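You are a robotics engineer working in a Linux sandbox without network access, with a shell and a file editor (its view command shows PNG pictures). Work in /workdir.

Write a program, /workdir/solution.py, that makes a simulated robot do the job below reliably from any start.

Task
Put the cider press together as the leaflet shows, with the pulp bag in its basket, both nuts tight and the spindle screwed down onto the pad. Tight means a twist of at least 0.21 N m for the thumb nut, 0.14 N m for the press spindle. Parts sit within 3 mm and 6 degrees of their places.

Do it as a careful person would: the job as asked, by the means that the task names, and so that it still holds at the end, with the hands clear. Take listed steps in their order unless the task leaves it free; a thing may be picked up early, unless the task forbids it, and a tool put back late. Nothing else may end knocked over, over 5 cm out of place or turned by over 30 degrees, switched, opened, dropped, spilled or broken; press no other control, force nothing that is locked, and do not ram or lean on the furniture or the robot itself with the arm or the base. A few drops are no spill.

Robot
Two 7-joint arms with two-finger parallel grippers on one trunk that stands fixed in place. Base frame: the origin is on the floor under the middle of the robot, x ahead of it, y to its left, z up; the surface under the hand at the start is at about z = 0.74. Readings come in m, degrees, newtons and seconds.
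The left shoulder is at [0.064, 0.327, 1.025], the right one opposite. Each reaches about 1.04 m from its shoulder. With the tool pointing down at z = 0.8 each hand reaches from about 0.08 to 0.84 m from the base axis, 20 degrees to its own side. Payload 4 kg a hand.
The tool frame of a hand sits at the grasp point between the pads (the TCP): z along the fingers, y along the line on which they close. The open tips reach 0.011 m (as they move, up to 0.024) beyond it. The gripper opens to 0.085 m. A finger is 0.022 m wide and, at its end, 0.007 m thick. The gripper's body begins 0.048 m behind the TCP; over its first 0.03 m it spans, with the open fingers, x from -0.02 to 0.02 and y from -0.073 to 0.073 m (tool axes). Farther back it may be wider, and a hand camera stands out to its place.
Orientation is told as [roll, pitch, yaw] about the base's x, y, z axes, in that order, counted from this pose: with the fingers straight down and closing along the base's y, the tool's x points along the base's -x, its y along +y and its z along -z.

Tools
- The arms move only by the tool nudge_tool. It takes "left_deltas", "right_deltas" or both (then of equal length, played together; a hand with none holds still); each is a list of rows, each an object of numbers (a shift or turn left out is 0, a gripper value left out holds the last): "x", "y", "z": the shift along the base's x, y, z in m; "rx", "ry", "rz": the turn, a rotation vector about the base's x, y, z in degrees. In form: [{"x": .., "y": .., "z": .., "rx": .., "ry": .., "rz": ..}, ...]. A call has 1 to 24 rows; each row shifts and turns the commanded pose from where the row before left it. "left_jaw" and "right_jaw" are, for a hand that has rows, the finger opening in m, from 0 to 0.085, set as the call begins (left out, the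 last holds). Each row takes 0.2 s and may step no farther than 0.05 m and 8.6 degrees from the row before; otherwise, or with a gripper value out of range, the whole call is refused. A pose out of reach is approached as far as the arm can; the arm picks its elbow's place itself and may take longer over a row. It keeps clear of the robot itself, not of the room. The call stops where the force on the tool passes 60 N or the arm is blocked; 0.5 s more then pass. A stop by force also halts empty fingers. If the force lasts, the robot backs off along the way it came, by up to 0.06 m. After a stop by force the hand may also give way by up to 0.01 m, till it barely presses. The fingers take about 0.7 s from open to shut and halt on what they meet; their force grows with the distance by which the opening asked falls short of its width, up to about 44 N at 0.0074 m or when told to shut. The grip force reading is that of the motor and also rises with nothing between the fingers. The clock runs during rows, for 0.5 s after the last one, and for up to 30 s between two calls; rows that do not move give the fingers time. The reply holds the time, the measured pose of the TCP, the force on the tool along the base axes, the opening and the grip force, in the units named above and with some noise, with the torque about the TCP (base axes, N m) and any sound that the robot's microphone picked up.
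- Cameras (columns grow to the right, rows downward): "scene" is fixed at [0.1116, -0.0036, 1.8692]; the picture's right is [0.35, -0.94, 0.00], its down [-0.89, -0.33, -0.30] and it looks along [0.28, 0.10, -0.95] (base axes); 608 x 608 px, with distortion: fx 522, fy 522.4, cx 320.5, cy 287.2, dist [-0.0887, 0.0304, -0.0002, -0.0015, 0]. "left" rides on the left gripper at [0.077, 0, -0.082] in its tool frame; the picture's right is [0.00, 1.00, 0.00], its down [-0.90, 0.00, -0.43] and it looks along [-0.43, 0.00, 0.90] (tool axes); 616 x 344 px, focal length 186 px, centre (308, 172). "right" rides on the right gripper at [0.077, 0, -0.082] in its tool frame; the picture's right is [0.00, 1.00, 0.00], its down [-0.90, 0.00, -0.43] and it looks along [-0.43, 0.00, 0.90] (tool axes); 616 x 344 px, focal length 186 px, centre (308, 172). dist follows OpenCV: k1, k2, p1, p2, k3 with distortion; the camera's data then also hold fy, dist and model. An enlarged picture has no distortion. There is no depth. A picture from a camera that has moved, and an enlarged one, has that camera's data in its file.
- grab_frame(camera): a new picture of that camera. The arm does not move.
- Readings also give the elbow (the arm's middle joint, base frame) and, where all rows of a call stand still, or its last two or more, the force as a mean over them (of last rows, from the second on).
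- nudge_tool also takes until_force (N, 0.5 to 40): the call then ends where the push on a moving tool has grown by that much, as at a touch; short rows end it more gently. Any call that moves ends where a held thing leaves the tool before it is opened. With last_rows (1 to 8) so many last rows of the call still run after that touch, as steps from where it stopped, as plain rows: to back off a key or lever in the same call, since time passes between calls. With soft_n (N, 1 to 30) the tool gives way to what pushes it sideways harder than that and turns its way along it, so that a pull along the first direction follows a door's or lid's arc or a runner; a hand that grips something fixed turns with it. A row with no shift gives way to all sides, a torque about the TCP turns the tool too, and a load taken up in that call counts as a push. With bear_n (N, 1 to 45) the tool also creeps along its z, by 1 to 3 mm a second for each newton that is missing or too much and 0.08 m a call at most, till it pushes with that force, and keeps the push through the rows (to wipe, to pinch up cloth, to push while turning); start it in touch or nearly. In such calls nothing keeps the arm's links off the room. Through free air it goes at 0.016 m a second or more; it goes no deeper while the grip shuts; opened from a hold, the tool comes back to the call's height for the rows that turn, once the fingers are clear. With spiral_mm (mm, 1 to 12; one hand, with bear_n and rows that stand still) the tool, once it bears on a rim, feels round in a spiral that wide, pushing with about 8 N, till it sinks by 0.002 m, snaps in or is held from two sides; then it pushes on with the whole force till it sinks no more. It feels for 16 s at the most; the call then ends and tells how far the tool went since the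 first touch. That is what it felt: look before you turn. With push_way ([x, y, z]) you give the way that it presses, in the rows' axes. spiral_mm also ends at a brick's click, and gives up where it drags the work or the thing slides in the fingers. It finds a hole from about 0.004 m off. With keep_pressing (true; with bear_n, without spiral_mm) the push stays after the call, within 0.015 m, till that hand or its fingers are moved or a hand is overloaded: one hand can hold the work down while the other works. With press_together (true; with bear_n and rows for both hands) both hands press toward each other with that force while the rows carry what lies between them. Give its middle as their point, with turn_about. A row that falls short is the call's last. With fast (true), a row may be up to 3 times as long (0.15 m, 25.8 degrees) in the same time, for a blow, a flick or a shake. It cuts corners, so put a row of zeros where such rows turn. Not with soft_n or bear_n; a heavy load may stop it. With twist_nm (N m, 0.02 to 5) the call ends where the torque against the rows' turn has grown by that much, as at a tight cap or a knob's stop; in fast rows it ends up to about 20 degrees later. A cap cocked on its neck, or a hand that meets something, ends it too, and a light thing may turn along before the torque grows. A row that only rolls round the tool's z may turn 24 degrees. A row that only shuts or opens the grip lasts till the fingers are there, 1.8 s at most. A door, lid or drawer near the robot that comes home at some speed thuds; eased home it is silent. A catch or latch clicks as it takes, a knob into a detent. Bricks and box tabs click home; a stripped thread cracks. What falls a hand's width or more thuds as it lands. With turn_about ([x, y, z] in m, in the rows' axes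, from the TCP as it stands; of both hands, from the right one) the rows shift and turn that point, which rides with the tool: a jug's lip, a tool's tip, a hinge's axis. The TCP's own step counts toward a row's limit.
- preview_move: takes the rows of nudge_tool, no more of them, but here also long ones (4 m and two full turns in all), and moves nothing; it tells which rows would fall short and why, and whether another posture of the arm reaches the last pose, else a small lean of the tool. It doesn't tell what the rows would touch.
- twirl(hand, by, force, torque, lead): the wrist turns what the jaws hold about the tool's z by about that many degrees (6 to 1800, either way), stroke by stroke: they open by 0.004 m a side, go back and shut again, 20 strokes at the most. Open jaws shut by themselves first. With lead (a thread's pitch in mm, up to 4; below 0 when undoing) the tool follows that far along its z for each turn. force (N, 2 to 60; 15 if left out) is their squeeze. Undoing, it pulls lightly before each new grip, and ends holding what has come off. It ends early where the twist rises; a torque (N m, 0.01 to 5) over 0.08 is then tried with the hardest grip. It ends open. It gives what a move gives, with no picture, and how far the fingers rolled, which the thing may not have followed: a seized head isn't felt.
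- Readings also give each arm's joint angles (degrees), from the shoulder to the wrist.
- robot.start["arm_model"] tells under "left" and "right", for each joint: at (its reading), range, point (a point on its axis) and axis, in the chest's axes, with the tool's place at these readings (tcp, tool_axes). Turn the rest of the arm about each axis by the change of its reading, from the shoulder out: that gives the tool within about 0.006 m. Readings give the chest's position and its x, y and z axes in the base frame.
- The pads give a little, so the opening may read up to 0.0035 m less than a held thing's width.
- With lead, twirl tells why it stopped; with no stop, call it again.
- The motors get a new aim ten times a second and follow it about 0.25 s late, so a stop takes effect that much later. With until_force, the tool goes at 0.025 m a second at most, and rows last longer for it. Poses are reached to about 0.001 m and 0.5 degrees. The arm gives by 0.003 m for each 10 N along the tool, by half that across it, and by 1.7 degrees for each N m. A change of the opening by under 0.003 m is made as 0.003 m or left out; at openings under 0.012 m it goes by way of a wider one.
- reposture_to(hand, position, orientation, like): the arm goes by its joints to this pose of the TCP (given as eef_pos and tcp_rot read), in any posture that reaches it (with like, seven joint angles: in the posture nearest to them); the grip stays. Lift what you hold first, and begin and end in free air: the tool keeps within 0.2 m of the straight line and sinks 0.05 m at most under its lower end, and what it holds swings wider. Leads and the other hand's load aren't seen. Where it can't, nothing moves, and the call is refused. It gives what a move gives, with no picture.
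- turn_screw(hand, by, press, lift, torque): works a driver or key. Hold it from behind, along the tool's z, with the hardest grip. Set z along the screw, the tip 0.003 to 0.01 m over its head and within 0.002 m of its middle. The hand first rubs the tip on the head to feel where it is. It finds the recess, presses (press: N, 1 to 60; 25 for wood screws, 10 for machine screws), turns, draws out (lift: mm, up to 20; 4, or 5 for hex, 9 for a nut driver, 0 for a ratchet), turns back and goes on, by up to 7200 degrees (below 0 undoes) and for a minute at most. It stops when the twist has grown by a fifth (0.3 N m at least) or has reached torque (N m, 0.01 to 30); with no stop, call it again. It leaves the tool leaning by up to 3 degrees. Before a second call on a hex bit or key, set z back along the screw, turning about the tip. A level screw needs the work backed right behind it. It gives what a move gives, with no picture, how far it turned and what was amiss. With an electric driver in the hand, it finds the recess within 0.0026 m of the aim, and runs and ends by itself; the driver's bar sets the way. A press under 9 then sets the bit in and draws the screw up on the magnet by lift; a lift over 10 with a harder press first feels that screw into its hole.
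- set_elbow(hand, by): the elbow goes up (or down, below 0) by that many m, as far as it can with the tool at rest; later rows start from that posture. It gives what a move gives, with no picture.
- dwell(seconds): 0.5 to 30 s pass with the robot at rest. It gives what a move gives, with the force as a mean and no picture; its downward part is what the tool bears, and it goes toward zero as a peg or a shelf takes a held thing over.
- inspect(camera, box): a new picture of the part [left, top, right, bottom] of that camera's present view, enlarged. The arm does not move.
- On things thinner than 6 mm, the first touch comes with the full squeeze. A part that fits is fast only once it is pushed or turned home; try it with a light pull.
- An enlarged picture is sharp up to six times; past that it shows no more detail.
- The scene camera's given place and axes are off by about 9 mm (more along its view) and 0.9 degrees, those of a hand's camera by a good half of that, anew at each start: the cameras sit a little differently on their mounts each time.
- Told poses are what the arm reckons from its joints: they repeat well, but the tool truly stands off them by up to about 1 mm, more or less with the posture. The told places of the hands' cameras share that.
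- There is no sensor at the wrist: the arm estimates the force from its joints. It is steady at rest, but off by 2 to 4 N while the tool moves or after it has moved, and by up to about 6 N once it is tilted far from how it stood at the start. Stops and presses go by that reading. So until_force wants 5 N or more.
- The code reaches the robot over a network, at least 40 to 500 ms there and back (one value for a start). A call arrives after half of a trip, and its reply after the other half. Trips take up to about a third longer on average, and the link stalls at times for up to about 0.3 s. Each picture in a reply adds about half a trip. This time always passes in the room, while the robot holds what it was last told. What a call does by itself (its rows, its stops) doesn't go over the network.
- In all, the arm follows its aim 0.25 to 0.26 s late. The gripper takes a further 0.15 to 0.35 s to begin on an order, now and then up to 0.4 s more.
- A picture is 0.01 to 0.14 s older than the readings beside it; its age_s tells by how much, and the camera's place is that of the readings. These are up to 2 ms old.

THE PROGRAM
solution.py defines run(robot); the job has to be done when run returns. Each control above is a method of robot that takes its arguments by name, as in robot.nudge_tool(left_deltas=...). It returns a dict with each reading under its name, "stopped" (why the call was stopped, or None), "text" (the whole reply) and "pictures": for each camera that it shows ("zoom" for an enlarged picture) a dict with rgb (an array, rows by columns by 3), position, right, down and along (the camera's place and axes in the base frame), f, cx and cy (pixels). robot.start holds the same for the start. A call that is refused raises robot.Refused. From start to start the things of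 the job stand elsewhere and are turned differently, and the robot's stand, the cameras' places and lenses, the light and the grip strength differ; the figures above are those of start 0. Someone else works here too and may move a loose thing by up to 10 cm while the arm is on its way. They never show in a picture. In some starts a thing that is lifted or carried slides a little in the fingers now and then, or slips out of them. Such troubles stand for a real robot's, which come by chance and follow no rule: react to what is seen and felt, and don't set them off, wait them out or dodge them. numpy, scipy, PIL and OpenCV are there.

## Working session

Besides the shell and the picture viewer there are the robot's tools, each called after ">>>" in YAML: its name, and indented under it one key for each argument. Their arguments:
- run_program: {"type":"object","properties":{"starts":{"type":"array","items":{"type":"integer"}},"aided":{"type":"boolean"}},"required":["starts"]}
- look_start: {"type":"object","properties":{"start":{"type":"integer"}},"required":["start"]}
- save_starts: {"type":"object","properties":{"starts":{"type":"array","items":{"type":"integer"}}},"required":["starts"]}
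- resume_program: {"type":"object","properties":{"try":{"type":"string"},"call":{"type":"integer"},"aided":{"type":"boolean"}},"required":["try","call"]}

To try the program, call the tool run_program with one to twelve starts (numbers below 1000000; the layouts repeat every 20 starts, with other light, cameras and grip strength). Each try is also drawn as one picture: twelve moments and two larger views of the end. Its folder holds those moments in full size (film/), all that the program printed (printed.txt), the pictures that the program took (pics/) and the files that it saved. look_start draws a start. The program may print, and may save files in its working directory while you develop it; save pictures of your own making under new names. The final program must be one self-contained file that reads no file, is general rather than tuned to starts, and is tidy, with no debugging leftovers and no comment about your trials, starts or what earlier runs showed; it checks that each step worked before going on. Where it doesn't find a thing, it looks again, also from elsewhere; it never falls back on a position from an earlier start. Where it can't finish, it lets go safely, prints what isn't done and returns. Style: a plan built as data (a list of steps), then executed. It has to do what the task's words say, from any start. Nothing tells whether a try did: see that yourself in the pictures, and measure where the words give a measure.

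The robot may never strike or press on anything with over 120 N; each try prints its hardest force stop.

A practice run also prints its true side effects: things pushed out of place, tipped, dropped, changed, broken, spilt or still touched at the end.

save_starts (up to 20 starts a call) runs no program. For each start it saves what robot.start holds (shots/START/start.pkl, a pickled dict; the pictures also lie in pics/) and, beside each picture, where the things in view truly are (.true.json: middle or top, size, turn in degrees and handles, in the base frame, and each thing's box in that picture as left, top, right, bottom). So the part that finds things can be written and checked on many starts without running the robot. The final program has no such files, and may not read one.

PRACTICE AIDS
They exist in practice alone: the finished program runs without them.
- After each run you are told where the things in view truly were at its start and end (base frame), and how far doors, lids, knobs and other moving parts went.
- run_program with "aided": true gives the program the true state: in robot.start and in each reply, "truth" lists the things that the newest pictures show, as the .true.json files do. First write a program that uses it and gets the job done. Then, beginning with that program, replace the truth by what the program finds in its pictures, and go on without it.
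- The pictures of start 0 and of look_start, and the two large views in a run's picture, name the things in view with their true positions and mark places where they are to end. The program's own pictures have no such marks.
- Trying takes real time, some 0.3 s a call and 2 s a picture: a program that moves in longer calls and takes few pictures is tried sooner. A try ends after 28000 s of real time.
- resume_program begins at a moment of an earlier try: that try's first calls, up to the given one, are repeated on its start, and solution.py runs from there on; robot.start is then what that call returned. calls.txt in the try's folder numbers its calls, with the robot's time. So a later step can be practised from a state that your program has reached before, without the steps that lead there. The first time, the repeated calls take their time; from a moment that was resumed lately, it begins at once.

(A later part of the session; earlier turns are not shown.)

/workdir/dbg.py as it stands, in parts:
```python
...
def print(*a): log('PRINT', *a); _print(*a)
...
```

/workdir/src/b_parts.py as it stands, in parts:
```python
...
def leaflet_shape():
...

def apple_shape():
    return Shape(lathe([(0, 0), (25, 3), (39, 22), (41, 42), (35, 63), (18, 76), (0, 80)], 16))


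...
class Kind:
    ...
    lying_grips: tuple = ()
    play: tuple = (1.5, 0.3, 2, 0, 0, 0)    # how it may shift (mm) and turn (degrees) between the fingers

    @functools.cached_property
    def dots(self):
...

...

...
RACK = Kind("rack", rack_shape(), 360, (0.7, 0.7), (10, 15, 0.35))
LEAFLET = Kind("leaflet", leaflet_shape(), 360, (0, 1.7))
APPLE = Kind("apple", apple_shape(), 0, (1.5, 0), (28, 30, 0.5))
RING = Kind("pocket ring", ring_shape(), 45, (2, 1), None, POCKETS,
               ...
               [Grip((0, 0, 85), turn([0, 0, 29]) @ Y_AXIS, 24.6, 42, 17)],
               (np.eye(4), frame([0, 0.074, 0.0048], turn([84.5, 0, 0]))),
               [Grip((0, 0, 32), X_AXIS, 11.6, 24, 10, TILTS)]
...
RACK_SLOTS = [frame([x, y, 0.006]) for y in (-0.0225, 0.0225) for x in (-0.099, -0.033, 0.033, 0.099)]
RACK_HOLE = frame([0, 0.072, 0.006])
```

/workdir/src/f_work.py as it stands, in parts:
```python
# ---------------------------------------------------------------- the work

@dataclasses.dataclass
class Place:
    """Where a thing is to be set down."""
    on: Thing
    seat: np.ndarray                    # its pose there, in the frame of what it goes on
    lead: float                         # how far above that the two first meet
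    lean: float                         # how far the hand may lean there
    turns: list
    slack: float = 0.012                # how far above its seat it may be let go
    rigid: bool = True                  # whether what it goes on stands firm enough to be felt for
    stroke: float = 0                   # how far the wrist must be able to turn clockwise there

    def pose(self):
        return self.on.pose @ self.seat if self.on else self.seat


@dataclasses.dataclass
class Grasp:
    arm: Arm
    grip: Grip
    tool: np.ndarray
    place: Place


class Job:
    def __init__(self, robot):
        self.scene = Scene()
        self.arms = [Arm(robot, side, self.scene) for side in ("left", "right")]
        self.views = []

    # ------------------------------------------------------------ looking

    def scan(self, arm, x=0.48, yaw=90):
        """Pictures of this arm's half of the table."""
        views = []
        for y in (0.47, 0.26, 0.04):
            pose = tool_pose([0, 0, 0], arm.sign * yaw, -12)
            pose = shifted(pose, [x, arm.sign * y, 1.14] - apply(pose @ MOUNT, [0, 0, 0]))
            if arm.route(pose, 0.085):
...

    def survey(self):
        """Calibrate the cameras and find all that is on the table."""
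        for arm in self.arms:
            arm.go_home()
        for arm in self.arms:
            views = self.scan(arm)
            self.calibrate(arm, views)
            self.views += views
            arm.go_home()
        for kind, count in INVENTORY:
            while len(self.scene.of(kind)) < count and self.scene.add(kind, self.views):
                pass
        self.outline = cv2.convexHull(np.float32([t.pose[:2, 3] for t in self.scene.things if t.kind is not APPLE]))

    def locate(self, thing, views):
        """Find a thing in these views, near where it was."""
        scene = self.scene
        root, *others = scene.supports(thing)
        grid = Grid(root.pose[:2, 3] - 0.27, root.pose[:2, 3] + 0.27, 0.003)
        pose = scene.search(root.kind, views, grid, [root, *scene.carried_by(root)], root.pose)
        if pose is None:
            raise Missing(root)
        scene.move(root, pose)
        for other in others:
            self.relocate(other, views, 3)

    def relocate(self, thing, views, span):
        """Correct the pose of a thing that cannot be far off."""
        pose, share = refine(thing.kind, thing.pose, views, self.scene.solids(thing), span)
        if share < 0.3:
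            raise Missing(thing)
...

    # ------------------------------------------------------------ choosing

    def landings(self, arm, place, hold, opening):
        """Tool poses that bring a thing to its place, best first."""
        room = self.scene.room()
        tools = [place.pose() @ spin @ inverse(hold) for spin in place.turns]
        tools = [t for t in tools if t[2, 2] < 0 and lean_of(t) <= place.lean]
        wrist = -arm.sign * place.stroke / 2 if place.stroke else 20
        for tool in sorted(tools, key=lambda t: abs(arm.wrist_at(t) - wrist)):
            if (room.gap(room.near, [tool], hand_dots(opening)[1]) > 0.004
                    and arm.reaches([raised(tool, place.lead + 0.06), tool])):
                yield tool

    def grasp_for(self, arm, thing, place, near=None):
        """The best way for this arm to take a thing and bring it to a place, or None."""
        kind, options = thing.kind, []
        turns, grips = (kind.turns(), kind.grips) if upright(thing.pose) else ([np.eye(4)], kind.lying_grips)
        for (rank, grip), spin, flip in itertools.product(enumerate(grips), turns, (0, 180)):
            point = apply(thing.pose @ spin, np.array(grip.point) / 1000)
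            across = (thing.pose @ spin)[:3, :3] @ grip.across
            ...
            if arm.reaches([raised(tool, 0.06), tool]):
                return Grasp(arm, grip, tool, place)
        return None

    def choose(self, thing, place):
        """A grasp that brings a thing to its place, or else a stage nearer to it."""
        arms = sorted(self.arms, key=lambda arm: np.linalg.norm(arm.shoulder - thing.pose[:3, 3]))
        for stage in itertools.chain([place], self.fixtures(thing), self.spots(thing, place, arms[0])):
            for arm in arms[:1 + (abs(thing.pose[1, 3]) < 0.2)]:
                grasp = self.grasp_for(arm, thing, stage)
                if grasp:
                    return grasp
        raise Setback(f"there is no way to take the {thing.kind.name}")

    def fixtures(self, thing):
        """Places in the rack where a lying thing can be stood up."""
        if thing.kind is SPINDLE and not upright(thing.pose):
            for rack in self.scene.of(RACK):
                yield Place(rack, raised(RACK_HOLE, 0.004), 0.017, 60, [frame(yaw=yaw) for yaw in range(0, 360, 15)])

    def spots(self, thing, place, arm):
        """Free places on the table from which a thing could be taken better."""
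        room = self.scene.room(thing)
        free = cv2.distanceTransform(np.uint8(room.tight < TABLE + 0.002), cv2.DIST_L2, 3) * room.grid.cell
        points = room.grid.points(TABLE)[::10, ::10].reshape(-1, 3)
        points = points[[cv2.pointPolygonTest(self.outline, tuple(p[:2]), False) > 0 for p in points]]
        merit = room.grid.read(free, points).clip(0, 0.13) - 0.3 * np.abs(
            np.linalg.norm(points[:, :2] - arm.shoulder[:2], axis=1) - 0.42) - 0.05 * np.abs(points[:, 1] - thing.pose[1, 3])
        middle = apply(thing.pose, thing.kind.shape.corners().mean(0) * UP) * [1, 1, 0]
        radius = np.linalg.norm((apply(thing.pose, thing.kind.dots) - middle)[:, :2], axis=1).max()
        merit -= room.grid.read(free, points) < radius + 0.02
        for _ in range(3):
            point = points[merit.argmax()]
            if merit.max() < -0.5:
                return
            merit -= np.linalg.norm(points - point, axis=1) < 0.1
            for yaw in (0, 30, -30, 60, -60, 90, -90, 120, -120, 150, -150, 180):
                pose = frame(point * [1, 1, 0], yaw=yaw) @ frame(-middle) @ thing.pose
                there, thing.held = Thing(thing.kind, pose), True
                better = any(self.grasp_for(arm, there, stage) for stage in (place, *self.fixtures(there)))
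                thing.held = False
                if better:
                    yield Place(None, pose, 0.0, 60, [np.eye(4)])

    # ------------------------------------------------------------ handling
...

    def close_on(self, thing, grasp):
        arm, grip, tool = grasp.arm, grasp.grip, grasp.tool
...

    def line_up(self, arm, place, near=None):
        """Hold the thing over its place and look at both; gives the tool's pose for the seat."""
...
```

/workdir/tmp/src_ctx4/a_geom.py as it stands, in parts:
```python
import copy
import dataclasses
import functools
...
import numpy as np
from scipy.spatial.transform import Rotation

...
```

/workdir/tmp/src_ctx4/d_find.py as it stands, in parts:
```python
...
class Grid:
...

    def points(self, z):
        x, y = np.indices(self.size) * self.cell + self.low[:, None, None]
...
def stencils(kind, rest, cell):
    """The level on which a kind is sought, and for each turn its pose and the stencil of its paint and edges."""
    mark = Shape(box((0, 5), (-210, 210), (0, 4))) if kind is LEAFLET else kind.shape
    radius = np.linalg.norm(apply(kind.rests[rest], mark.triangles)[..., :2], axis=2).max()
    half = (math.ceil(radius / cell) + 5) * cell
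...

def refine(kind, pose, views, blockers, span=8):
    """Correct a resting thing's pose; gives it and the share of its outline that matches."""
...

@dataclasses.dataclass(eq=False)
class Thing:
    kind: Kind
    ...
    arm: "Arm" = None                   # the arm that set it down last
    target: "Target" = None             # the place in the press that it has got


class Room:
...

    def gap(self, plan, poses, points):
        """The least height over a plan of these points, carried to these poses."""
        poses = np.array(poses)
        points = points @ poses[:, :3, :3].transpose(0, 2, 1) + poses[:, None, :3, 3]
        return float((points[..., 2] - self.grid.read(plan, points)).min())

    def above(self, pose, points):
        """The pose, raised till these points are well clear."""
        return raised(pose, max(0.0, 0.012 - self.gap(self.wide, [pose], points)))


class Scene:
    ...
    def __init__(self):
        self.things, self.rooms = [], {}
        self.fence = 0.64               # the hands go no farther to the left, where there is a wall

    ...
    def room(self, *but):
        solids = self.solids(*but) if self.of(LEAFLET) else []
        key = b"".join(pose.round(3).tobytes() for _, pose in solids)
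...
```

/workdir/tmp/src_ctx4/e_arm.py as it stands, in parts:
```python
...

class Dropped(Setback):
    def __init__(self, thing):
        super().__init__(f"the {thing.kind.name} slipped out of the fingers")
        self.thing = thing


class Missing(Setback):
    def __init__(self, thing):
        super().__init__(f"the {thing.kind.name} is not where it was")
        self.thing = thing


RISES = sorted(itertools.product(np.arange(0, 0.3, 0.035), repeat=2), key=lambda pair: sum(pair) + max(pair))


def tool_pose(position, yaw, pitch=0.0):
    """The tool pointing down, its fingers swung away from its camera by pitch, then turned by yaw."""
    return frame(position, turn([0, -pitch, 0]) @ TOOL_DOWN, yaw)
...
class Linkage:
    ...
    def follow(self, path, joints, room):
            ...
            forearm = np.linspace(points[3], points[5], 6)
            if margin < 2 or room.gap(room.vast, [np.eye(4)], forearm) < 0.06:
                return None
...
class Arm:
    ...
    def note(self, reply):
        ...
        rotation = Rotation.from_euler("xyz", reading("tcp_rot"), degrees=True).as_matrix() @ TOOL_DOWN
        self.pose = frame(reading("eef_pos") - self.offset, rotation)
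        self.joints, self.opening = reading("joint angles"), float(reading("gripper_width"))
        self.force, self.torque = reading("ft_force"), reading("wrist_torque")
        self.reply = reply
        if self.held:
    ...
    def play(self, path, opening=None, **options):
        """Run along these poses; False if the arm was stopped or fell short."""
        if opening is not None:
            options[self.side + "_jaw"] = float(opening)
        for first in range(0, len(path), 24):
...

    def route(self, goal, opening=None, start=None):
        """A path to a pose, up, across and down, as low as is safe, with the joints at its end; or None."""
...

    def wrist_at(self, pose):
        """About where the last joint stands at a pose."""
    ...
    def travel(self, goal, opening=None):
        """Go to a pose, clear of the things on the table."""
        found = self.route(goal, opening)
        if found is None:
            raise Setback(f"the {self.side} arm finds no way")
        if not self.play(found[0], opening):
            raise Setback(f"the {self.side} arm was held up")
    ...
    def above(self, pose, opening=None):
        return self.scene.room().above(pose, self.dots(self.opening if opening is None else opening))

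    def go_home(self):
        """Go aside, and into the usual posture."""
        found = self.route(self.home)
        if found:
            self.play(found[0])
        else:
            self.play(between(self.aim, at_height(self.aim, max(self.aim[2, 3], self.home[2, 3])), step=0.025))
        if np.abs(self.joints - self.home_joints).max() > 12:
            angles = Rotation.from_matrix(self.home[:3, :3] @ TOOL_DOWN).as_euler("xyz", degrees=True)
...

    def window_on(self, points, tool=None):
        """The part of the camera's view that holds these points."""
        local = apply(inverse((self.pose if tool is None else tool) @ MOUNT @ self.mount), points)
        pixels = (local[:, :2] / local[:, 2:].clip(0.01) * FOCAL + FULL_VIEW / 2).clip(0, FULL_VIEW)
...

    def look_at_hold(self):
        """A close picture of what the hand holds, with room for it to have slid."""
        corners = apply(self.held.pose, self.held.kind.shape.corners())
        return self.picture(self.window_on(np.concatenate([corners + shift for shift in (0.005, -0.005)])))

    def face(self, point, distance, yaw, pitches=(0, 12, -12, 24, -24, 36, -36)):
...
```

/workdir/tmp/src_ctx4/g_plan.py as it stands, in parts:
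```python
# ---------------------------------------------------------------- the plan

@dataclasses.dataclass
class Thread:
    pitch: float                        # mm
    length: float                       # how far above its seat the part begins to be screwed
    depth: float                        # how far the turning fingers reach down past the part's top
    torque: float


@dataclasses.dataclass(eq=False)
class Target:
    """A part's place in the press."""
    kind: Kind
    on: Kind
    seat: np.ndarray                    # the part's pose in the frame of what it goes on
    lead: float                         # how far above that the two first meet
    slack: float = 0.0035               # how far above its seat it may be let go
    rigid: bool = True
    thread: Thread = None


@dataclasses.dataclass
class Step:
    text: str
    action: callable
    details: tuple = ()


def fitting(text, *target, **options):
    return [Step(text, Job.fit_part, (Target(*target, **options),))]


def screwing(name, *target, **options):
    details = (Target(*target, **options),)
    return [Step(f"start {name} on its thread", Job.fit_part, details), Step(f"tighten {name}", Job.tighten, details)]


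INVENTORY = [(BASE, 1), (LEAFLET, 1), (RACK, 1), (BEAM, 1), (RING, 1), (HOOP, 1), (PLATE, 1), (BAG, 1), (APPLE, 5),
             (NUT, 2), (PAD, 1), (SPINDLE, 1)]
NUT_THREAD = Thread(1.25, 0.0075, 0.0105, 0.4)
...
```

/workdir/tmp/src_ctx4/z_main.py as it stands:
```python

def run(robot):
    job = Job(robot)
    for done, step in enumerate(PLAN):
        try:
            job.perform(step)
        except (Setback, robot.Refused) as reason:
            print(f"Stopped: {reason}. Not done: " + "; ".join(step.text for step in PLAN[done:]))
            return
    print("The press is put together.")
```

View /workdir/tmp/o.png

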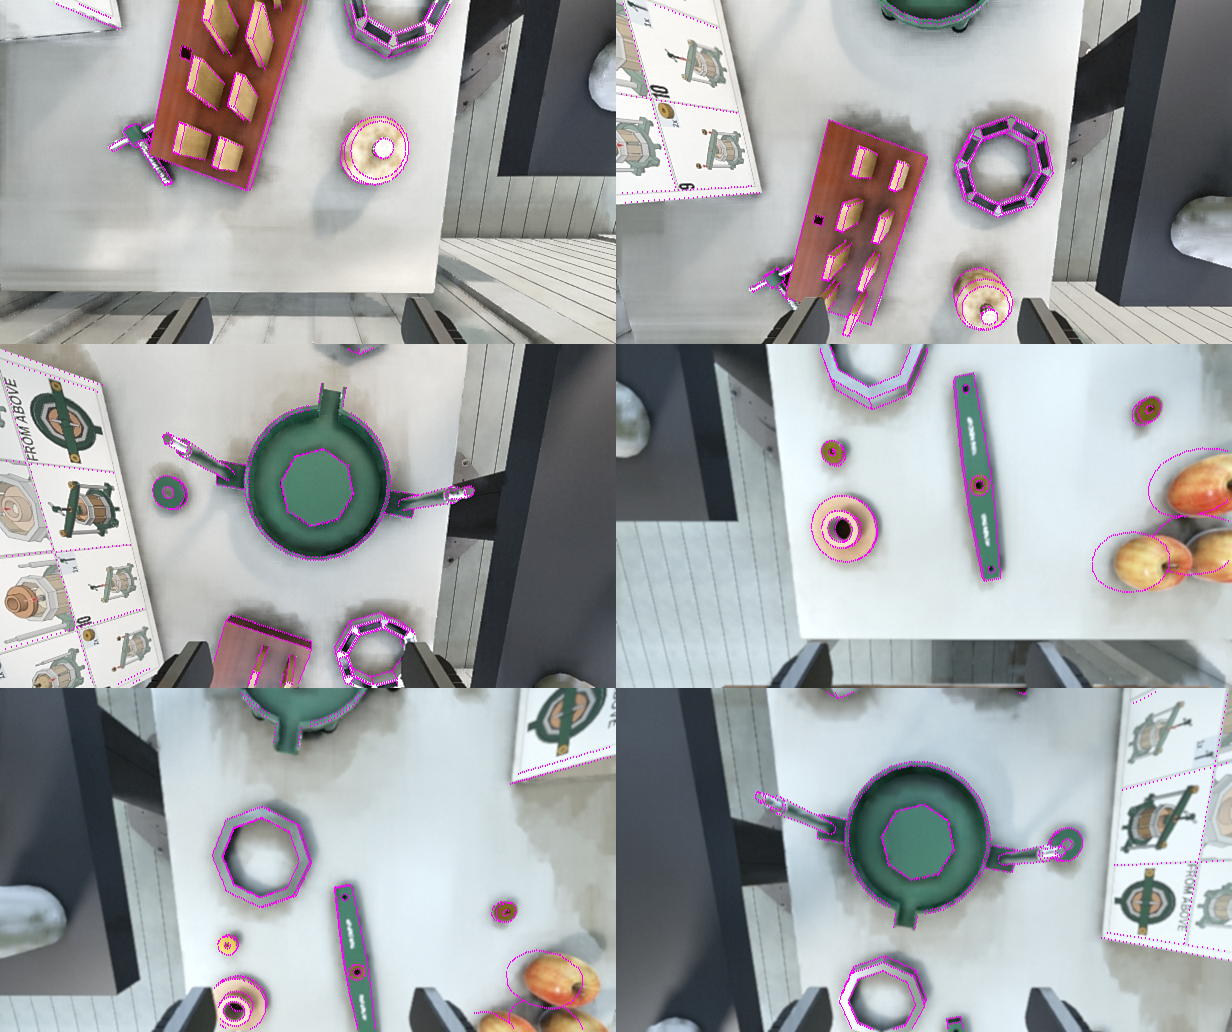

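```bash
cd /workdir && cat > tmp/e1.py <<'E'
from ed import sub
# parts
sub('b','''def apple_shape():
    return Shape(lathe([(0, 0), (25, 3), (39, 22), (41, 42), (35, 63), (18, 76), (0, 80)], 16))
''','''def apple_shape(extra=0):
    return Shape(lathe([(0, 0), (25, 3), (39, 22), (41, 42), (35, 63 + extra), (18, 76 + extra), (0, 80 + extra)], 16))


def studs_shape(places, low, top):
    return Shape([face for at in places for face in lathe([(4, low), (4, top - 1), (3, top), (0, top)], 16, at)])
''')
sub('b','''    play: tuple = (1.5, 0.3, 2, 0, 0, 0)    # how it may shift (mm) and turn (degrees) between the fingers
''','''    play: tuple = (1.5, 0.3, 2, 0, 0, 0)    # how it may shift (mm) and turn (degrees) between the fingers
    sought: Shape = None                # the portion by which it is sought, if it is not the whole
''')
sub('b','''LEAFLET = Kind("leaflet", leaflet_shape(), 360, (0, 1.7))
APPLE = Kind("apple", apple_shape(), 0, (1.5, 0), (28, 30, 0.5))''','''LEAFLET = Kind("leaflet", leaflet_shape(), 360, (0, 1.7), sought=Shape(box((0, 5), (-210, 210), (0, 4))))
APPLE = Kind("apple", apple_shape(50), 0, (1.5, 0), (28, 30, 0.5), sought=apple_shape())''')
sub('b','frame([0, 0.074, 0.0048], turn([84.5, 0, 0]))','frame([0, 0.074, 0.0056], turn([84.1, 0, 0]))')
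sub('b','''RACK_HOLE = frame([0, 0.072, 0.006])
''','')
# find
sub('d','''    mark = Shape(box((0, 5), (-210, 210), (0, 4))) if kind is LEAFLET else kind.shape
''','''    mark = kind.sought or kind.shape
''')
s=open('src/d_find.py').read(); a=s.index('def refine('); b=s.index('@dataclasses.dataclass(eq=False)\nclass Thing')
open('src/d_find.py','w').write(s[:a]+'''def middle_of(kind, pose):
    return apply(pose, kind.shape.corners().mean(0) * UP)


def lying(kind, pose):
    """The pose in which a thing lies flat on the table, with the place and heading of a given pose."""
    rest = frame(yaw=math.degrees(math.atan2(pose[0, 2], -pose[1, 2]))) @ kind.rests[-1]
    return shifted(rest, (middle_of(kind, pose) - middle_of(kind, rest)) * [1, 1, 0] + UP * TABLE)


def refine(kind, pose, views, blockers, span=8):
    """Correct a resting thing's pose; gives it and the share of its outline that matches."""
    spin = {0: 0, 45: 1}.get(kind.period, 0.5)
    axes = frame(middle_of(kind, pose))
    pose = sweep(kind.shape, pose, views, (span, 40 if kind is LEAFLET else span, 0, 0, 0, span * spin), axes, blockers)
    if upright(pose):
        return fit(kind.shape, pose, views, (3, 3, 0, 0, 0, 4 * spin), axes, blockers)
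    widths, rest = (4, 3, 3, 2, 2, 1.5, 1.2, 1.2), lying(kind, pose)
    axes = frame(middle_of(kind, rest), yaw=yaw_of(rest @ inverse(kind.rests[-1])))
    flat = fit(kind.shape, rest, views, (3, 3, 0, 0, 2 * kind.play[5], 4), axes, blockers, widths=widths)
    propped = fit(kind.shape, pose, views, (2, 2, 2, 3, 8, 3), axes, blockers, widths=widths)
    return propped if propped[1] > 1.2 * flat[1] else flat


'''+s[b:])
sub('d','''    target: "Target" = None             # the place in the press that it has got
''','''    place: "Place" = None               # the place in the press that it has got
''')
sub('d','''    def gap(self, plan, poses, points):
        """The least height over a plan of these points, carried to these poses."""
        poses = np.array(poses)
        points = points @ poses[:, :3, :3].transpose(0, 2, 1) + poses[:, None, :3, 3]
        return float((points[..., 2] - self.grid.read(plan, points)).min())

    def above(self, pose, points):
        """The pose, raised till these points are well clear."""
        return raised(pose, max(0.0, 0.012 - self.gap(self.wide, [pose], points)))
''','''    def gap(self, plan, pose, points):
        """The least height over a plan of these points, carried to a pose."""
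        points = apply(pose, points)
        return float((points[:, 2] - self.grid.read(plan, points)).min())

    def least_height(self, pose, points):
        """The height of a pose at which these points are well clear."""
        return pose[2, 3] + 0.012 - self.gap(self.wide, pose, points)
''')
sub('d','''        self.things, self.rooms = [], {}
''','''        self.things, self.rooms, self.surveyed = [], {}, False
''')
sub('d','self.solids(*but) if self.of(LEAFLET) else []','self.solids(*but) if self.surveyed else []')
# arms
sub('e','''RISES = sorted(itertools.product(np.arange(0, 0.3, 0.035), repeat=2), key=lambda pair: sum(pair) + max(pair))


''','')
sub('e','room.gap(room.vast, [np.eye(4)], forearm)','room.gap(room.vast, np.eye(4), forearm)')
sub('e','''        self.pose = frame(reading''','''        self.pose = frame(reading''')
sub('e','''        self.force, self.torque = reading("ft_force"), reading("wrist_torque")
''','')
sub('e','''        if opening is not None:
            options[self.side + "_jaw"]''','''        if opening is not None and not self.held:
            options[self.side + "_jaw"]''')
s=open('src/e_arm.py').read(); a=s.index('    def route('); b=s.index('    def wrist_at(')
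open('src/e_arm.py','w').write(s[:a]+'''    def route(self, goal, opening=0.0):
        """A path to a pose over all that is in the way, or None; what the hand holds is kept low."""
        start, room = self.aim, self.scene.room()
        dots = self.dots(self.opening if self.held else max(self.opening, opening))
        ends = np.array([start[2, 3], goal[2, 3]])
        wrist = self.joints[6] - self.sign * (spin_of(start, goal) - wrap(self.bearing(goal) - self.bearing(start)))
        for laps in (n for n in (0, 1, -1) if abs(wrist - 360 * self.sign * n) < 200):
            across = [start, *between(start, goal, laps, 0.03)]
            least = maximum_filter1d([room.least_height(pose, dots) for pose in across], 3)
            least[[0, -1]] = np.maximum(least[[0, -1]], ends)
            slopes = 0.035 * np.abs(np.arange(len(across)) - np.arange(len(across))[:, None])
            for extra in (0, 0.05, 0.12):
                heights = (least.clip((ends.min() if self.held else ends.max()) + extra) - slopes).max(1)
                over = [at_height(pose, z) for pose, z in zip(across, heights)]
                path = (between(start, over[0], step=0.025) * bool(heights[0] > ends[0]) + over[1:]
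                        + between(over[-1], goal, step=0.025) * bool(heights[-1] > ends[1]))
                if self.linkage.follow(path, self.joints, room):
                    return path
        return None

'''+s[b:])
sub('e','''        found = self.route(goal, opening)
        if found is None:
            raise Setback(f"the {self.side} arm finds no way")
        if not self.play(found[0], opening):''','''        path = self.route(goal, opening or 0.0)
        if path is None:
            raise Setback(f"the {self.side} arm finds no way")
        if not self.play(path, opening):''')
sub('e','''        return self.scene.room().above(pose, self.dots(self.opening if opening is None else opening))
''','''        """A pose, raised till the hand is well clear there."""
        dots = self.dots(self.opening if opening is None else opening)
        return at_height(pose, max(pose[2, 3], self.scene.room().least_height(pose, dots)))
''')
sub('e','''        found = self.route(self.home)
        if found:
            self.play(found[0])
        else:
            self.play(between(self.aim, at_height(self.aim, max(self.aim[2, 3], self.home[2, 3])), step=0.025))
''','''        lifted = at_height(self.aim, max(self.aim[2, 3], self.home[2, 3]))
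        self.play(self.route(self.home) or between(self.aim, lifted, step=0.025))
''')
sub('e','''            room = self.scene.room()
            if room.gap(room.wide, [pose], self.dots(0.085)) > 0.01 and self.route(pose, 0.085):
                self.travel(pose, None if self.held else 0.085)
''','''            if self.above(pose, 0.085)[2, 3] <= pose[2, 3] + 0.002 and self.route(pose, 0.085):
                self.travel(pose, 0.085)
''')
sub('e','''    def look_at_hold(self):
        """A close picture of what the hand holds, with room for it to have slid."""
        corners = apply(self.held.pose, self.held.kind.shape.corners())
        return self.picture(self.window_on(np.concatenate([corners + shift for shift in (0.005, -0.005)])))
''','''    def look_at(self, shape, pose):
        """A close picture of a shape, with room for it to be a little off."""
        corners = apply(pose, shape.corners())
        return self.picture(self.window_on(np.concatenate([corners + shift for shift in (0.005, -0.005)])))
''')
sub('e','''    def window_on(self, points, tool=None):
        """The part of the camera's view that holds these points."""
        local = apply(inverse((self.pose if tool is None else tool) @ MOUNT @ self.mount), points)''','''    def window_on(self, points):
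        """The part of the camera's view that holds these points."""
        local = apply(inverse(self.pose @ MOUNT @ self.mount), points)''')
sub('a','import copy\n','import contextlib\nimport copy\n')
sub('a','from scipy.spatial','from scipy.ndimage import maximum_filter1d\nfrom scipy.spatial')
E
./py tmp/e1.py && ./py - <<'E'
s=open('/workdir/src/f_work.py').read()
def part(a,b): return s[s.index(a):s.index(b)]
new='''# ---------------------------------------------------------------- the work

@dataclasses.dataclass
class Thread:
    pitch: float                        # mm
    length: float                       # how far above its seat the part begins to be screwed
    depth: float                        # how far the turning fingers reach down past the part's top
    torque: float
    stroke: float = 270                 # how far it is turned before it is first let go


@dataclasses.dataclass(eq=False)
class Place:
    """Where and how a thing is set down."""
    kind: Kind
    on: Kind                            # None for the table
    seat: np.ndarray                    # the thing's pose in the frame of what it goes on
    lead: float = 0.0                   # how far above the point of letting go the two first meet
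    slack: float = 0.0035               # how much too high it may be let go
    lean: float = 17                    # how far the hand may lean there
    any_turn: bool = False
    search: bool = False                # whether the way in may be felt for
    mark: Shape = None                  # what shows the place best, in the frame of the seat
    stands: tuple = ((0.013, 0.011, -0.006), (0, 0, 0))     # from where the hand looks at it (tool axes)
    thread: Thread = None

    def entries(self, seat):
        """The poses in which a thing may be let go, for a seat in the base frame."""
        turns = [frame(yaw=yaw) for yaw in range(0, 360, 15)] if self.any_turn else self.kind.turns()
        return [raised(seat, self.thread.length if self.thread else 0.0) @ spin for spin in turns]


@dataclasses.dataclass
class Grasp:
    arm: Arm
    grip: Grip
    tool: np.ndarray
    place: Place


RACK_HOLE = Place(SPINDLE, RACK, frame([0, 0.072, 0.006]), 0.021, 0.012, 60, any_turn=True, search=True,
                  mark=Shape([], box((-9, 9), (-9, 9), (19, 20)), rectangle((-6.6, 6.6), (-6.6, 6.6), 21)),
                  stands=((0, 0.035, 0), (0, -0.03, 0)))


def on_table(kind, pose, any_turn=False):
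    return Place(kind, None, pose, slack=0.012, lean=60, any_turn=any_turn)


def most_like(poses, pose):
    """That of the poses which is turned most nearly like a given one."""
    return min(poses, key=lambda other: np.linalg.norm(other[:3, :3] - pose[:3, :3]))


class Job:
    def __init__(self, robot):
        self.robot, self.scene = robot, Scene()
        self.arms = [Arm(robot, side, self.scene) for side in ("left", "right")]
        self.viewpoints = itertools.cycle([(0.48, 90), (0.38, 120), (0.54, 60)])
        self.views, self.outline = [], None

    def support(self, place):
        return self.scene.of(place.on)[0] if place.on else None

    def seat(self, place):
        return self.support(place).pose @ place.seat if place.on else place.seat

    def nearest_arms(self, thing):
        return sorted(self.arms, key=lambda arm: np.linalg.norm(arm.shoulder - thing.pose[:3, 3]))

    def make_room(self, arm):
        """Send the other arm aside."""
        for other in self.arms:
            if other is not arm and apart(other.aim, other.home) > 0.01:
                other.go_home()

    # ------------------------------------------------------------ looking

    def scan(self, arm, x, yaw):
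        """Pictures of this arm's half of the table."""
        self.make_room(arm)
'''+part('        views = []\n        for y in (0.47','    def survey(self)')+'''    def survey(self):
        """Calibrate the cameras and find all that is on the table; each time from another viewpoint."""
        scene, viewpoint = self.scene, next(self.viewpoints)
        self.clear_hands()
        for arm in self.arms:
            views = self.scan(arm, *viewpoint)
            self.calibrate(arm, views)
            self.views += views
        for kind, count in INVENTORY:
            while len(scene.of(kind)) < count and scene.add(kind, self.views):
                pass
            if len(scene.of(kind)) < count and kind is not APPLE:
                raise Setback(f"no {kind.name} is to be seen")
        self.outline = cv2.convexHull(np.float32([t.pose[:2, 3] for t in scene.things if t.kind is not APPLE]))
        scene.surveyed = True

    def look_round(self, arm, thing, distance, radius):
        """Pictures of a thing and what is round it, from two sides."""
        middle, views = middle_of(thing.kind, thing.pose), []
        middle[2] = middle[2] if thing.on else min(middle[2], TABLE + 0.05)
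        square = middle + np.array([(-1, -1, 0), (-1, 1, 0), (1, -1, 0), (1, 1, 0)]) * radius
        for yaw in (120, 230, 180, 60, 300):
            if len(views) < 2 and arm.face(middle, distance, arm.bearing(thing.pose) + arm.sign * yaw):
                views.append(arm.picture(arm.window_on(square)))
        return views

'''+part('    def locate(self','    # ------------------------------------------------------------ choosing').replace('share < 0.3:','share < 0.4:')+'''    # ------------------------------------------------------------ choosing

    def landings(self, arm, place, hold, opening):
        """Tool poses that bring a thing to its place, best first."""
        room = self.scene.room()
        tools = [entry @ inverse(hold) for entry in place.entries(self.seat(place))]
        tools = [t for t in tools if t[2, 2] < 0 and lean_of(t) <= place.lean]
        wrist = -arm.sign * place.thread.stroke / 2 if place.thread else 20
        for tool in sorted(tools, key=lambda t: abs(arm.wrist_at(t) - wrist)):
            if (room.gap(room.near, tool, hand_dots(opening)[1]) > 0.004
                    and arm.reaches([raised(tool, place.lead + 0.06), tool])):
                yield tool

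    def landing(self, arm, place):
        """The best tool pose that brings what the arm holds to a place, or None."""
        tools = self.landings(arm, place, arm.hold, arm.grip.opening / 1000)
        return next((tool for tool in tools if arm.route(arm.above(raised(tool, place.lead + 0.015)))), None)

'''+part('    def grasp_for(','    def choose(').replace('[tool], ','tool, ')+'''    def choose(self, thing, place):
        """A grasp that brings a thing to its place, or else a stage nearer to it."""
        arms = self.nearest_arms(thing)
        for stage in itertools.chain([place], self.stand_ups(thing, arms[0]), self.stages(thing, place, arms[0])):
            for arm in arms[:1 + (abs(thing.pose[1, 3]) < 0.2)]:
                grasp = self.grasp_for(arm, thing, stage)
                if grasp:
                    return grasp
        raise Setback(f"there is no way to take the {thing.kind.name}")

    def spots(self, thing, rest, arm, yaws=(0, 30, -30, 60, -60, 90, -90, 120, -120, 150, -150, 180)):
        """A pose on the table, moved to the roomiest parts of it and turned by these yaws."""
        room = self.scene.room(thing)
        free = cv2.distanceTransform(np.uint8(room.tight < TABLE + 0.002), cv2.DIST_L2, 3) * room.grid.cell
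        points = room.grid.points(0)[::10, ::10].reshape(-1, 3)
        points = points[[cv2.pointPolygonTest(self.outline, tuple(p[:2]), False) > 0 for p in points]]
        rest = shifted(rest, -middle_of(thing.kind, rest) * [1, 1, 0])
        radius = np.linalg.norm(apply(rest, thing.kind.dots)[:, :2], axis=1).max()
        points = points[room.grid.read(free, points) > radius + 0.02]
        for _ in range(3):
            if not len(points):
                return
            stretch = np.abs(np.linalg.norm(points[:, :2] - arm.shoulder[:2], axis=1) - 0.42)
            merit = room.grid.read(free, points).clip(0, 0.13) - 0.3 * stretch - 0.05 * np.abs(points[:, 1] - thing.pose[1, 3])
            point = points[merit.argmax()]
            points = points[np.linalg.norm(points - point, axis=1) > 0.1]
            yield from (frame(point, yaw=yaw) @ rest for yaw in yaws)

    def stand_ups(self, thing, arm):
        """Places where a thing that lies can be stood up."""
        if upright(thing.pose) and not thing.held:
            return []
        if thing.kind is SPINDLE:
            return [RACK_HOLE]
        return [on_table(thing.kind, pose, True) for pose in self.spots(thing, frame(UP * TABLE), arm, (0,))]

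    def stages(self, thing, place, arm):
        """Places on the table from which a thing could be taken better."""
        rest = at_height(frame(yaw=yaw_of(thing.pose)), TABLE) if upright(thing.pose) else lying(thing.kind, thing.pose)
        for pose in self.spots(thing, rest, arm):
            there, thing.held = Thing(thing.kind, pose), True
            better = any(self.grasp_for(arm, there, stage) for stage in (place, *self.stand_ups(there, arm)))
            thing.held = False
            if better:
                yield on_table(thing.kind, pose)

    # ------------------------------------------------------------ handling

    def take(self, thing, place):
        """Pick a thing up; gives the grasp, which tells where it goes."""
        grasp = self.choose(thing, place)
        for _ in range(4):
            arm, opening, before = grasp.arm, grasp.grip.opening / 1000, thing.pose
            self.make_room(arm)
            if upright(thing.pose):
                arm.travel(arm.above(raised(grasp.tool, grasp.grip.depth / 1000 + 0.04), opening), opening)
                self.locate(thing, [arm.picture()])
            else:
                self.locate(thing, self.look_round(arm, thing, 0.22, 0.08))
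            if apart(before, thing.pose) < 0.012:
                grasp = self.grasp_for(arm, thing, grasp.place, grasp.tool)
                if grasp:
                    self.close_on(thing, grasp)
                    return grasp
            grasp = self.choose(thing, place)
        raise Setback(f"the {thing.kind.name} does not keep still")

'''+part('    def close_on(','    def line_up(').replace('''grasp):
        arm, grip''','''grasp):
        """Go down to a thing, grip it and lift it."""
        arm, grip''')+'''    def line_up(self, arm, place, tool, knocked):
        """Hold the thing over its place and look at both; gives the corrected pose for the tool."""
        thing, supports = arm.held, self.scene.supports(self.support(place))
        sights = [(t.kind.shape, t.pose) for t in supports] + [(place.mark, self.seat(place))] * bool(place.mark)
        pictures = []
        for offset in place.stands:
            arm.travel(arm.above(raised(tool, place.lead + 0.015) @ frame(offset)))
            pictures.append([arm.look_at(*sight) for sight in [(thing.kind.shape, thing.pose), *sights]])
        (first, second), *views = zip(*pictures)
        self.check_hold(arm, second.shared_with(first), knocked)
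        for support, its_views in zip(supports, views):
            self.relocate(support, its_views, 5)
        seat = self.seat(place)
        if place.mark:
            seen = sweep(place.mark, seat, views[-1], (3, 3, 0, 0, 0, 0))
            seen, share = fit(place.mark, seen, views[-1], (2, 2, 0, 0, 0, 0 if place.any_turn else 1))
            seat = seen if share > 0.4 else seat
        return most_like([entry @ inverse(arm.hold) for entry in place.entries(seat)], tool)

    def lower(self, arm, place, tool, search):
        """Bring the held thing down to where it is let go; True if it got there."""
        arm.glide(at_height(tool, arm.aim[2, 3]))
        mouth = raised(tool, place.lead + 0.005)
        if not arm.feel(mouth, step=0.005):
            arm.settle(mouth)
            arm.feel(raised(arm.aim, -place.lead - 0.011), force=10, step=0.0025)
        if search and 0.001 < arm.pose[2, 3] - tool[2, 3] < place.lead + 0.003:
            arm.play([arm.aim] * 2, bear_n=10, spiral_mm=3, push_way=[0, 0, -1])
            arm.aim = arm.pose
        return -0.008 < arm.pose[2, 3] - tool[2, 3] < place.slack

    def catch_thread(self, arm, place):
        """Turn the held thing under a light push; True if it then holds against a pull."""
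        thing = arm.held
        top = thing.kind.shape.high * UP
        axis, tops = frame(apply(thing.pose, top)), [apply(thing.pose, top)]
        for _ in range(3):
            turns = np.linspace(0, -place.thread.stroke / 3, 13)[1:]
            arm.play([axis @ frame(yaw=yaw) @ inverse(axis) @ arm.aim for yaw in turns], bear_n=5)
            arm.aim = at_height(arm.aim, arm.pose[2, 3])
            tops.append(apply(thing.pose, top))
        caught = frame(np.r_[np.mean(tops, 0)[:2], thing.pose[2, 3]], yaw=yaw_of(thing.pose))
        arm.glide(raised(arm.aim, 0.002))
        if not arm.feel(raised(arm.aim, place.lead + 0.006), force=7, step=0.001):
            return False
        thing.pose = caught
        return True

    def let_go(self, arm, on=None):
        thing, arm.held = arm.held, None
        thing.held, thing.on, thing.arm = False, on, arm
        arm.jaws(arm.grip.opening / 1000)
        if lean_of(arm.aim) > 30:
            arm.glide(shifted(arm.aim, -0.04 * unit(arm.aim[:3, 2] * [1, 1, 0.3])), step=0.01)
        arm.rise(arm.grip.depth / 1000 + 0.035)

    def put(self, arm, place):
        """Set the held thing down at a place."""
        thing, tool = arm.held, self.landing(arm, place)
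        if tool is None:
            raise Setback(f"the {thing.kind.name} cannot be brought to its place like this")
        for attempt in range(3):
            tool = self.line_up(arm, place, tool, attempt > 0)
            if self.lower(arm, place, tool, place.search and attempt > 0):
                if not place.thread or self.catch_thread(arm, place):
                    return self.let_go(arm, self.support(place))
            arm.rise(0.01)
        raise Setback(f"the {thing.kind.name} does not go into its place")

    def fetch(self, thing, place):
        """Get a thing into a hand in such a way that it can go to its place; gives that arm."""
        for arm in self.arms:
            if arm.held is thing:
                return arm
        for _ in range(5):
            grasp = self.take(thing, place)
            if grasp.place is place:
                return grasp.arm
            self.put(grasp.arm, grasp.place)
        raise Setback(f"the {thing.kind.name} cannot be taken the right way")

    def confirm(self, arm, thing, place):
        """See that a thing sits where it belongs."""
        shape, blockers = thing.kind.shape, self.scene.solids(thing)
        seat = most_like(place.entries(self.seat(place)), thing.pose)
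        views = [arm.look_at(shape, seat)]
        thing.pose, share = refine(thing.kind, seat, views, blockers, 4)
        tipped, its_share = fit(shape, thing.pose, views, (2, 2, 2, 3, 3, 0), None, blockers, widths=(8, 6, 4, 3, 2, 1.5, 1.2))
        if max(share, its_share) < 0.35:
            raise Missing(thing)
        if its_share > 1.25 * share and (lean_of(tipped) > 3 or tipped[2, 3] - seat[2, 3] > 0.003):
            thing.pose = tipped
        elif apart(thing.pose, seat) < 0.003:
            return
        raise Setback(f"the {thing.kind.name} does not sit right")

    def touch_top(self, arm, thing):
        """Feel with shut fingers how high a thing stands."""
        yaw = yaw_of(arm.aim) if apart(arm.aim, thing.pose) < 0.05 else arm.bearing(thing.pose) + 180
        tool = tool_pose(apply(thing.pose, thing.kind.shape.high * UP) + UP * reach_of_tips(0), yaw)
        arm.travel(arm.above(raised(tool, 0.012), 0.0), 0.0)
        if not arm.feel(raised(tool, -0.012), force=6, step=0.002):
            raise Missing(thing)
        thing.pose = raised(thing.pose, arm.pose[2, 3] - tool[2, 3])
        arm.glide(raised(arm.aim, 0.008))

    # ------------------------------------------------------------ the steps

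    def fit_part(self, place):
        """Bring a part to its place, or onto the start of its thread."""
        loose = [t for t in self.scene.of(place.kind) if t.place is None]
        thing = next((t for t in loose if t.arm or t.held), loose[0])
        arm = self.fetch(thing, place)
        try:
            self.put(arm, place)
        except Dropped:
            if apart(thing.pose, self.seat(place)) > 0.02:
                raise
            thing.on, thing.arm = self.support(place), arm
            arm.jaws(arm.grip.opening / 1000)
            arm.rise(0.04)
        if not place.thread:
            self.confirm(arm, thing, place)
        thing.place = place

    def tighten(self, place):
        """Run a part down its thread till the twist rises, and feel that it is down."""
        if not any(t.place is place for t in self.scene.things):
            self.fit_part(place)
        thing, thread = next(t for t in self.scene.things if t.place is place), place.thread
        arm, grip, tight = thing.arm, thing.kind.grips[0], False
        self.make_room(arm)
        for _ in range(8):
            self.touch_top(arm, thing)
            if tight and thing.pose[2, 3] - self.seat(place)[2, 3] < 0.003:
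                return arm.rise(0.02)
            top = apply(thing.pose, thing.kind.shape.high * UP)
            tool = tool_pose(top + UP * (reach_of_tips(grip.width / 1000) - thread.depth), yaw_of(arm.aim))
            arm.jaws(grip.opening / 1000)
            if arm.feel(tool):
                raise Missing(thing)
            arm.settle(tool)
            tight = arm.twirl(thread)
            thing.pose = raised(thing.pose, arm.pose[2, 3] - tool[2, 3])
            arm.glide(raised(arm.aim, thread.depth + 0.012))
        raise Missing(thing)

    def clear_hands(self):
        for arm in self.arms:
            arm.go_home()

    # ------------------------------------------------------------ setbacks

    def seek(self, thing):
        """Look for a thing that is not where it was: on what it stood on, round about, then all over the table."""
        scene = self.scene
        root, *others = scene.supports(thing)
        arms = [arm for arm in self.arms if arm.held] or self.nearest_arms(root)
        but = [root, *scene.carried_by(root)]
        self.make_room(arms[0])
        views = self.look_round(arms[0], root, 0.36, 0.22)
        pose = scene.search(root.kind, views, Grid.about(root.pose, 0.3), but, root.pose if others else None)
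        if pose is None:
            viewpoint = next(self.viewpoints)
            pose = scene.search(root.kind, [view for arm in arms[::-1] for view in self.scan(arm, *viewpoint)], but=but)
        if pose is None:
            raise Missing(root)
        scene.move(root, pose)
        for other in others:
            try:
                self.relocate(other, self.look_round(arms[0], other, 0.22, 0.08), 8)
            except Missing:
                if other.place and not other.place.thread:
                    raise
                other.on, other.place = None, None
                return self.seek(other)

    def park(self, arm):
        """Set down what the arm holds, so that it can be taken anew."""
        thing = arm.held
        spots = [on_table(thing.kind, pose) for pose in self.spots(thing, raised(thing.kind.rests[-1], TABLE), arm)]
        for place in spots + self.stand_ups(thing, arm):
            if self.landing(arm, place) is not None:
                return self.put(arm, place)

    def recover(self, setback):
        """Get back to a state from which a step can be tried again."""
        for arm in self.arms:
            arm.aim = arm.pose
            arm.rise()
        if isinstance(setback, Missing):
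            return self.seek(setback.thing)
        for arm in self.arms:
            if arm.held:
                self.park(arm)

    def perform(self, step):
        """Do a step, trying again after setbacks."""
        setback, patience = None, 5.0
        while patience > 0:
            try:
                if setback:
                    self.recover(setback)
                return step.action(self, *step.details)
            except (Setback, self.robot.Refused) as new:
                setback = new
                patience -= 0.4 if isinstance(setback, Dropped) else 1
                print(f"{step.text}: {setback}")
        raise setback

    def give_up(self):
        """Put down what the hands hold and take them away."""
        for arm in self.arms:
            with contextlib.suppress(Setback, self.robot.Refused):
                if arm.held:
                    self.recover(None)
            with contextlib.suppress(Setback, self.robot.Refused):
                if arm.held:
                    arm.feel(at_height(arm.aim, TABLE))
                    self.let_go(arm)
            with contextlib.suppress(Setback, self.robot.Refused):
                arm.go_home()
'''
open('/workdir/src/f_work.py','w').write(new)
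open('/workdir/src/g_plan.py','w').write('''
# ---------------------------------------------------------------- the plan

@dataclasses.dataclass
class Step:
    text: str
    action: callable
    details: tuple = ()


def fitting(text, *place, **options):
    return [Step(text, Job.fit_part, (Place(*place, **options),))]


def screwing(name, *place, **options):
    details = (Place(*place, lean=8, any_turn=True, **options),)
    return [Step(f"start {name} on its thread", Job.fit_part, details), Step(f"tighten {name}", Job.tighten, details)]


INVENTORY = [(BASE, 1), (LEAFLET, 1), (RACK, 1), (BEAM, 1), (RING, 1), (HOOP, 1), (PLATE, 1), (BAG, 1), (APPLE, 5),
             (NUT, 2), (PAD, 1), (SPINDLE, 1)]
POST = 0.1183
ON_STUD = dict(lead=0.003, slack=0.005, search=True, mark=studs_shape([(0, 0)], 0, 10),
               stands=((-0.02, 0.012, 0), (-0.014, -0.004, 0)), thread=Thread(1.25, 0.0075, 0.0105, 0.4))
PLAN = [
    Step("find the parts", Job.survey),
    *fitting("set the pocket ring round the boss", RING, BASE, frame([0, 0, 0.036]), 0.006, search=True),
    *[step for k in range(8) for step in fitting(
        f"stand stave {k + 1} in its pocket", STAVE, RING, frame(yaw=22.5 + 45 * k) @ frame([0.054, 0, 0.004], yaw=90),
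        0.02, 0.006)],
    *fitting("set the top hoop on the staves", HOOP, RING, frame([0, 0, 0.078]), 0.018, 0.009),
    *fitting("put the pulp bag in the basket", BAG, BASE, frame([0, 0, 0.042]), 0.09, 0.005),
    *fitting("lay the pressing plate on the bag", PLATE, BASE, frame([0, 0, 0.108]), 0.03),
    *fitting("set the pressure pad on the plate", PAD, PLATE, frame([0, 0, 0.024]), 0.007),
    *fitting("lay the cross beam over the studs", BEAM, BASE, frame([0, 0, 0.156]), 0.025, search=True,
             mark=studs_shape([(-1000 * POST, 0), (1000 * POST, 0)], 2, 26), stands=((0.025, 0.045, 0), (0.015, -0.045, 0))),
    *screwing("the first thumb nut", NUT, BEAM, frame([POST, 0, 0.016]), **ON_STUD),
    *screwing("the second thumb nut", NUT, BEAM, frame([-POST, 0, 0.016]), **ON_STUD),
    *screwing("the spindle", SPINDLE, BEAM, frame([0, 0, -0.009]), 0.006, thread=Thread(4, 0.019, 0.0048, 0.3)),
    Step("take the hands away", Job.clear_hands),
]
''')
open('/workdir/src/z_main.py','w').write('''
def run(robot):
    job = Job(robot)
    for done, step in enumerate(PLAN):
        try:
            job.perform(step)
        except Exception as reason:
            print(f"Stopped: {reason}. Not done: " + "; ".join(step.text for step in PLAN[done:]))
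            return job.give_up()
    print("The press is put together.")
''')
import sys; sys.path.insert(0,'/workdir')
from ed import sub
sub('e','''class Dropped(Setback):
    def __init__(self, thing):
        super().__init__(f"the {thing.kind.name} slipped out of the fingers")
        self.thing = thing


class Missing(Setback):
    def __init__(self, thing):
        super().__init__(f"the {thing.kind.name} is not where it was")
        self.thing = thing
''','''class Missing(Setback):
    complaint = "is not where it should be"

    def __init__(self, thing):
        super().__init__(f"the {thing.kind.name} {self.complaint}")
        self.thing = thing


class Dropped(Missing):
    complaint = "slipped out of the fingers"
''')
sub('d','''    def points(self, z):''','''    @classmethod
    def about(cls, pose, radius):
        return cls(pose[:2, 3] - radius, pose[:2, 3] + radius, 0.003)

    def points(self, z):''')
sub('f','''        grid = Grid(root.pose[:2, 3] - 0.27, root.pose[:2, 3] + 0.27, 0.003)
        pose = scene.search(root.kind, views, grid, [root''','''        pose = scene.search(root.kind, views, Grid.about(root.pose, 0.27), [root''')
E
grep -n "room.gap\|\.target\b" src/*.py; sed -n '/def locate/,/def check_hold/p' src/f_work.py
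```

```text
src/e_arm.py:89:            if margin < 2 or room.gap(room.vast, np.eye(4), forearm) < 0.06:
src/f_work.py:178:            if (room.gap(room.near, tool, hand_dots(opening)[1]) > 0.004
src/f_work.py:206:            if room.gap(room.tight, tool, ends) < 0.0005 or room.gap(room.near, tool, rest) < 0.004:
    def locate(self, thing, views):
        """Find a thing in these views, near where it was."""
        scene = self.scene
        root, *others = scene.supports(thing)
        pose = scene.search(root.kind, views, Grid.about(root.pose, 0.27), [root, *scene.carried_by(root)], root.pose)
        if pose is None:
            raise Missing(root)
        scene.move(root, pose)
        for other in others:
            self.relocate(other, views, 3)

    def relocate(self, thing, views, span):
        """Correct the pose of a thing that cannot be far off."""
        pose, share = refine(thing.kind, thing.pose, views, self.scene.solids(thing), span)
        if share < 0.4:
            raise Missing(thing)
        self.scene.move(thing, pose)

    def check_hold(self, arm, view, knocked):
```

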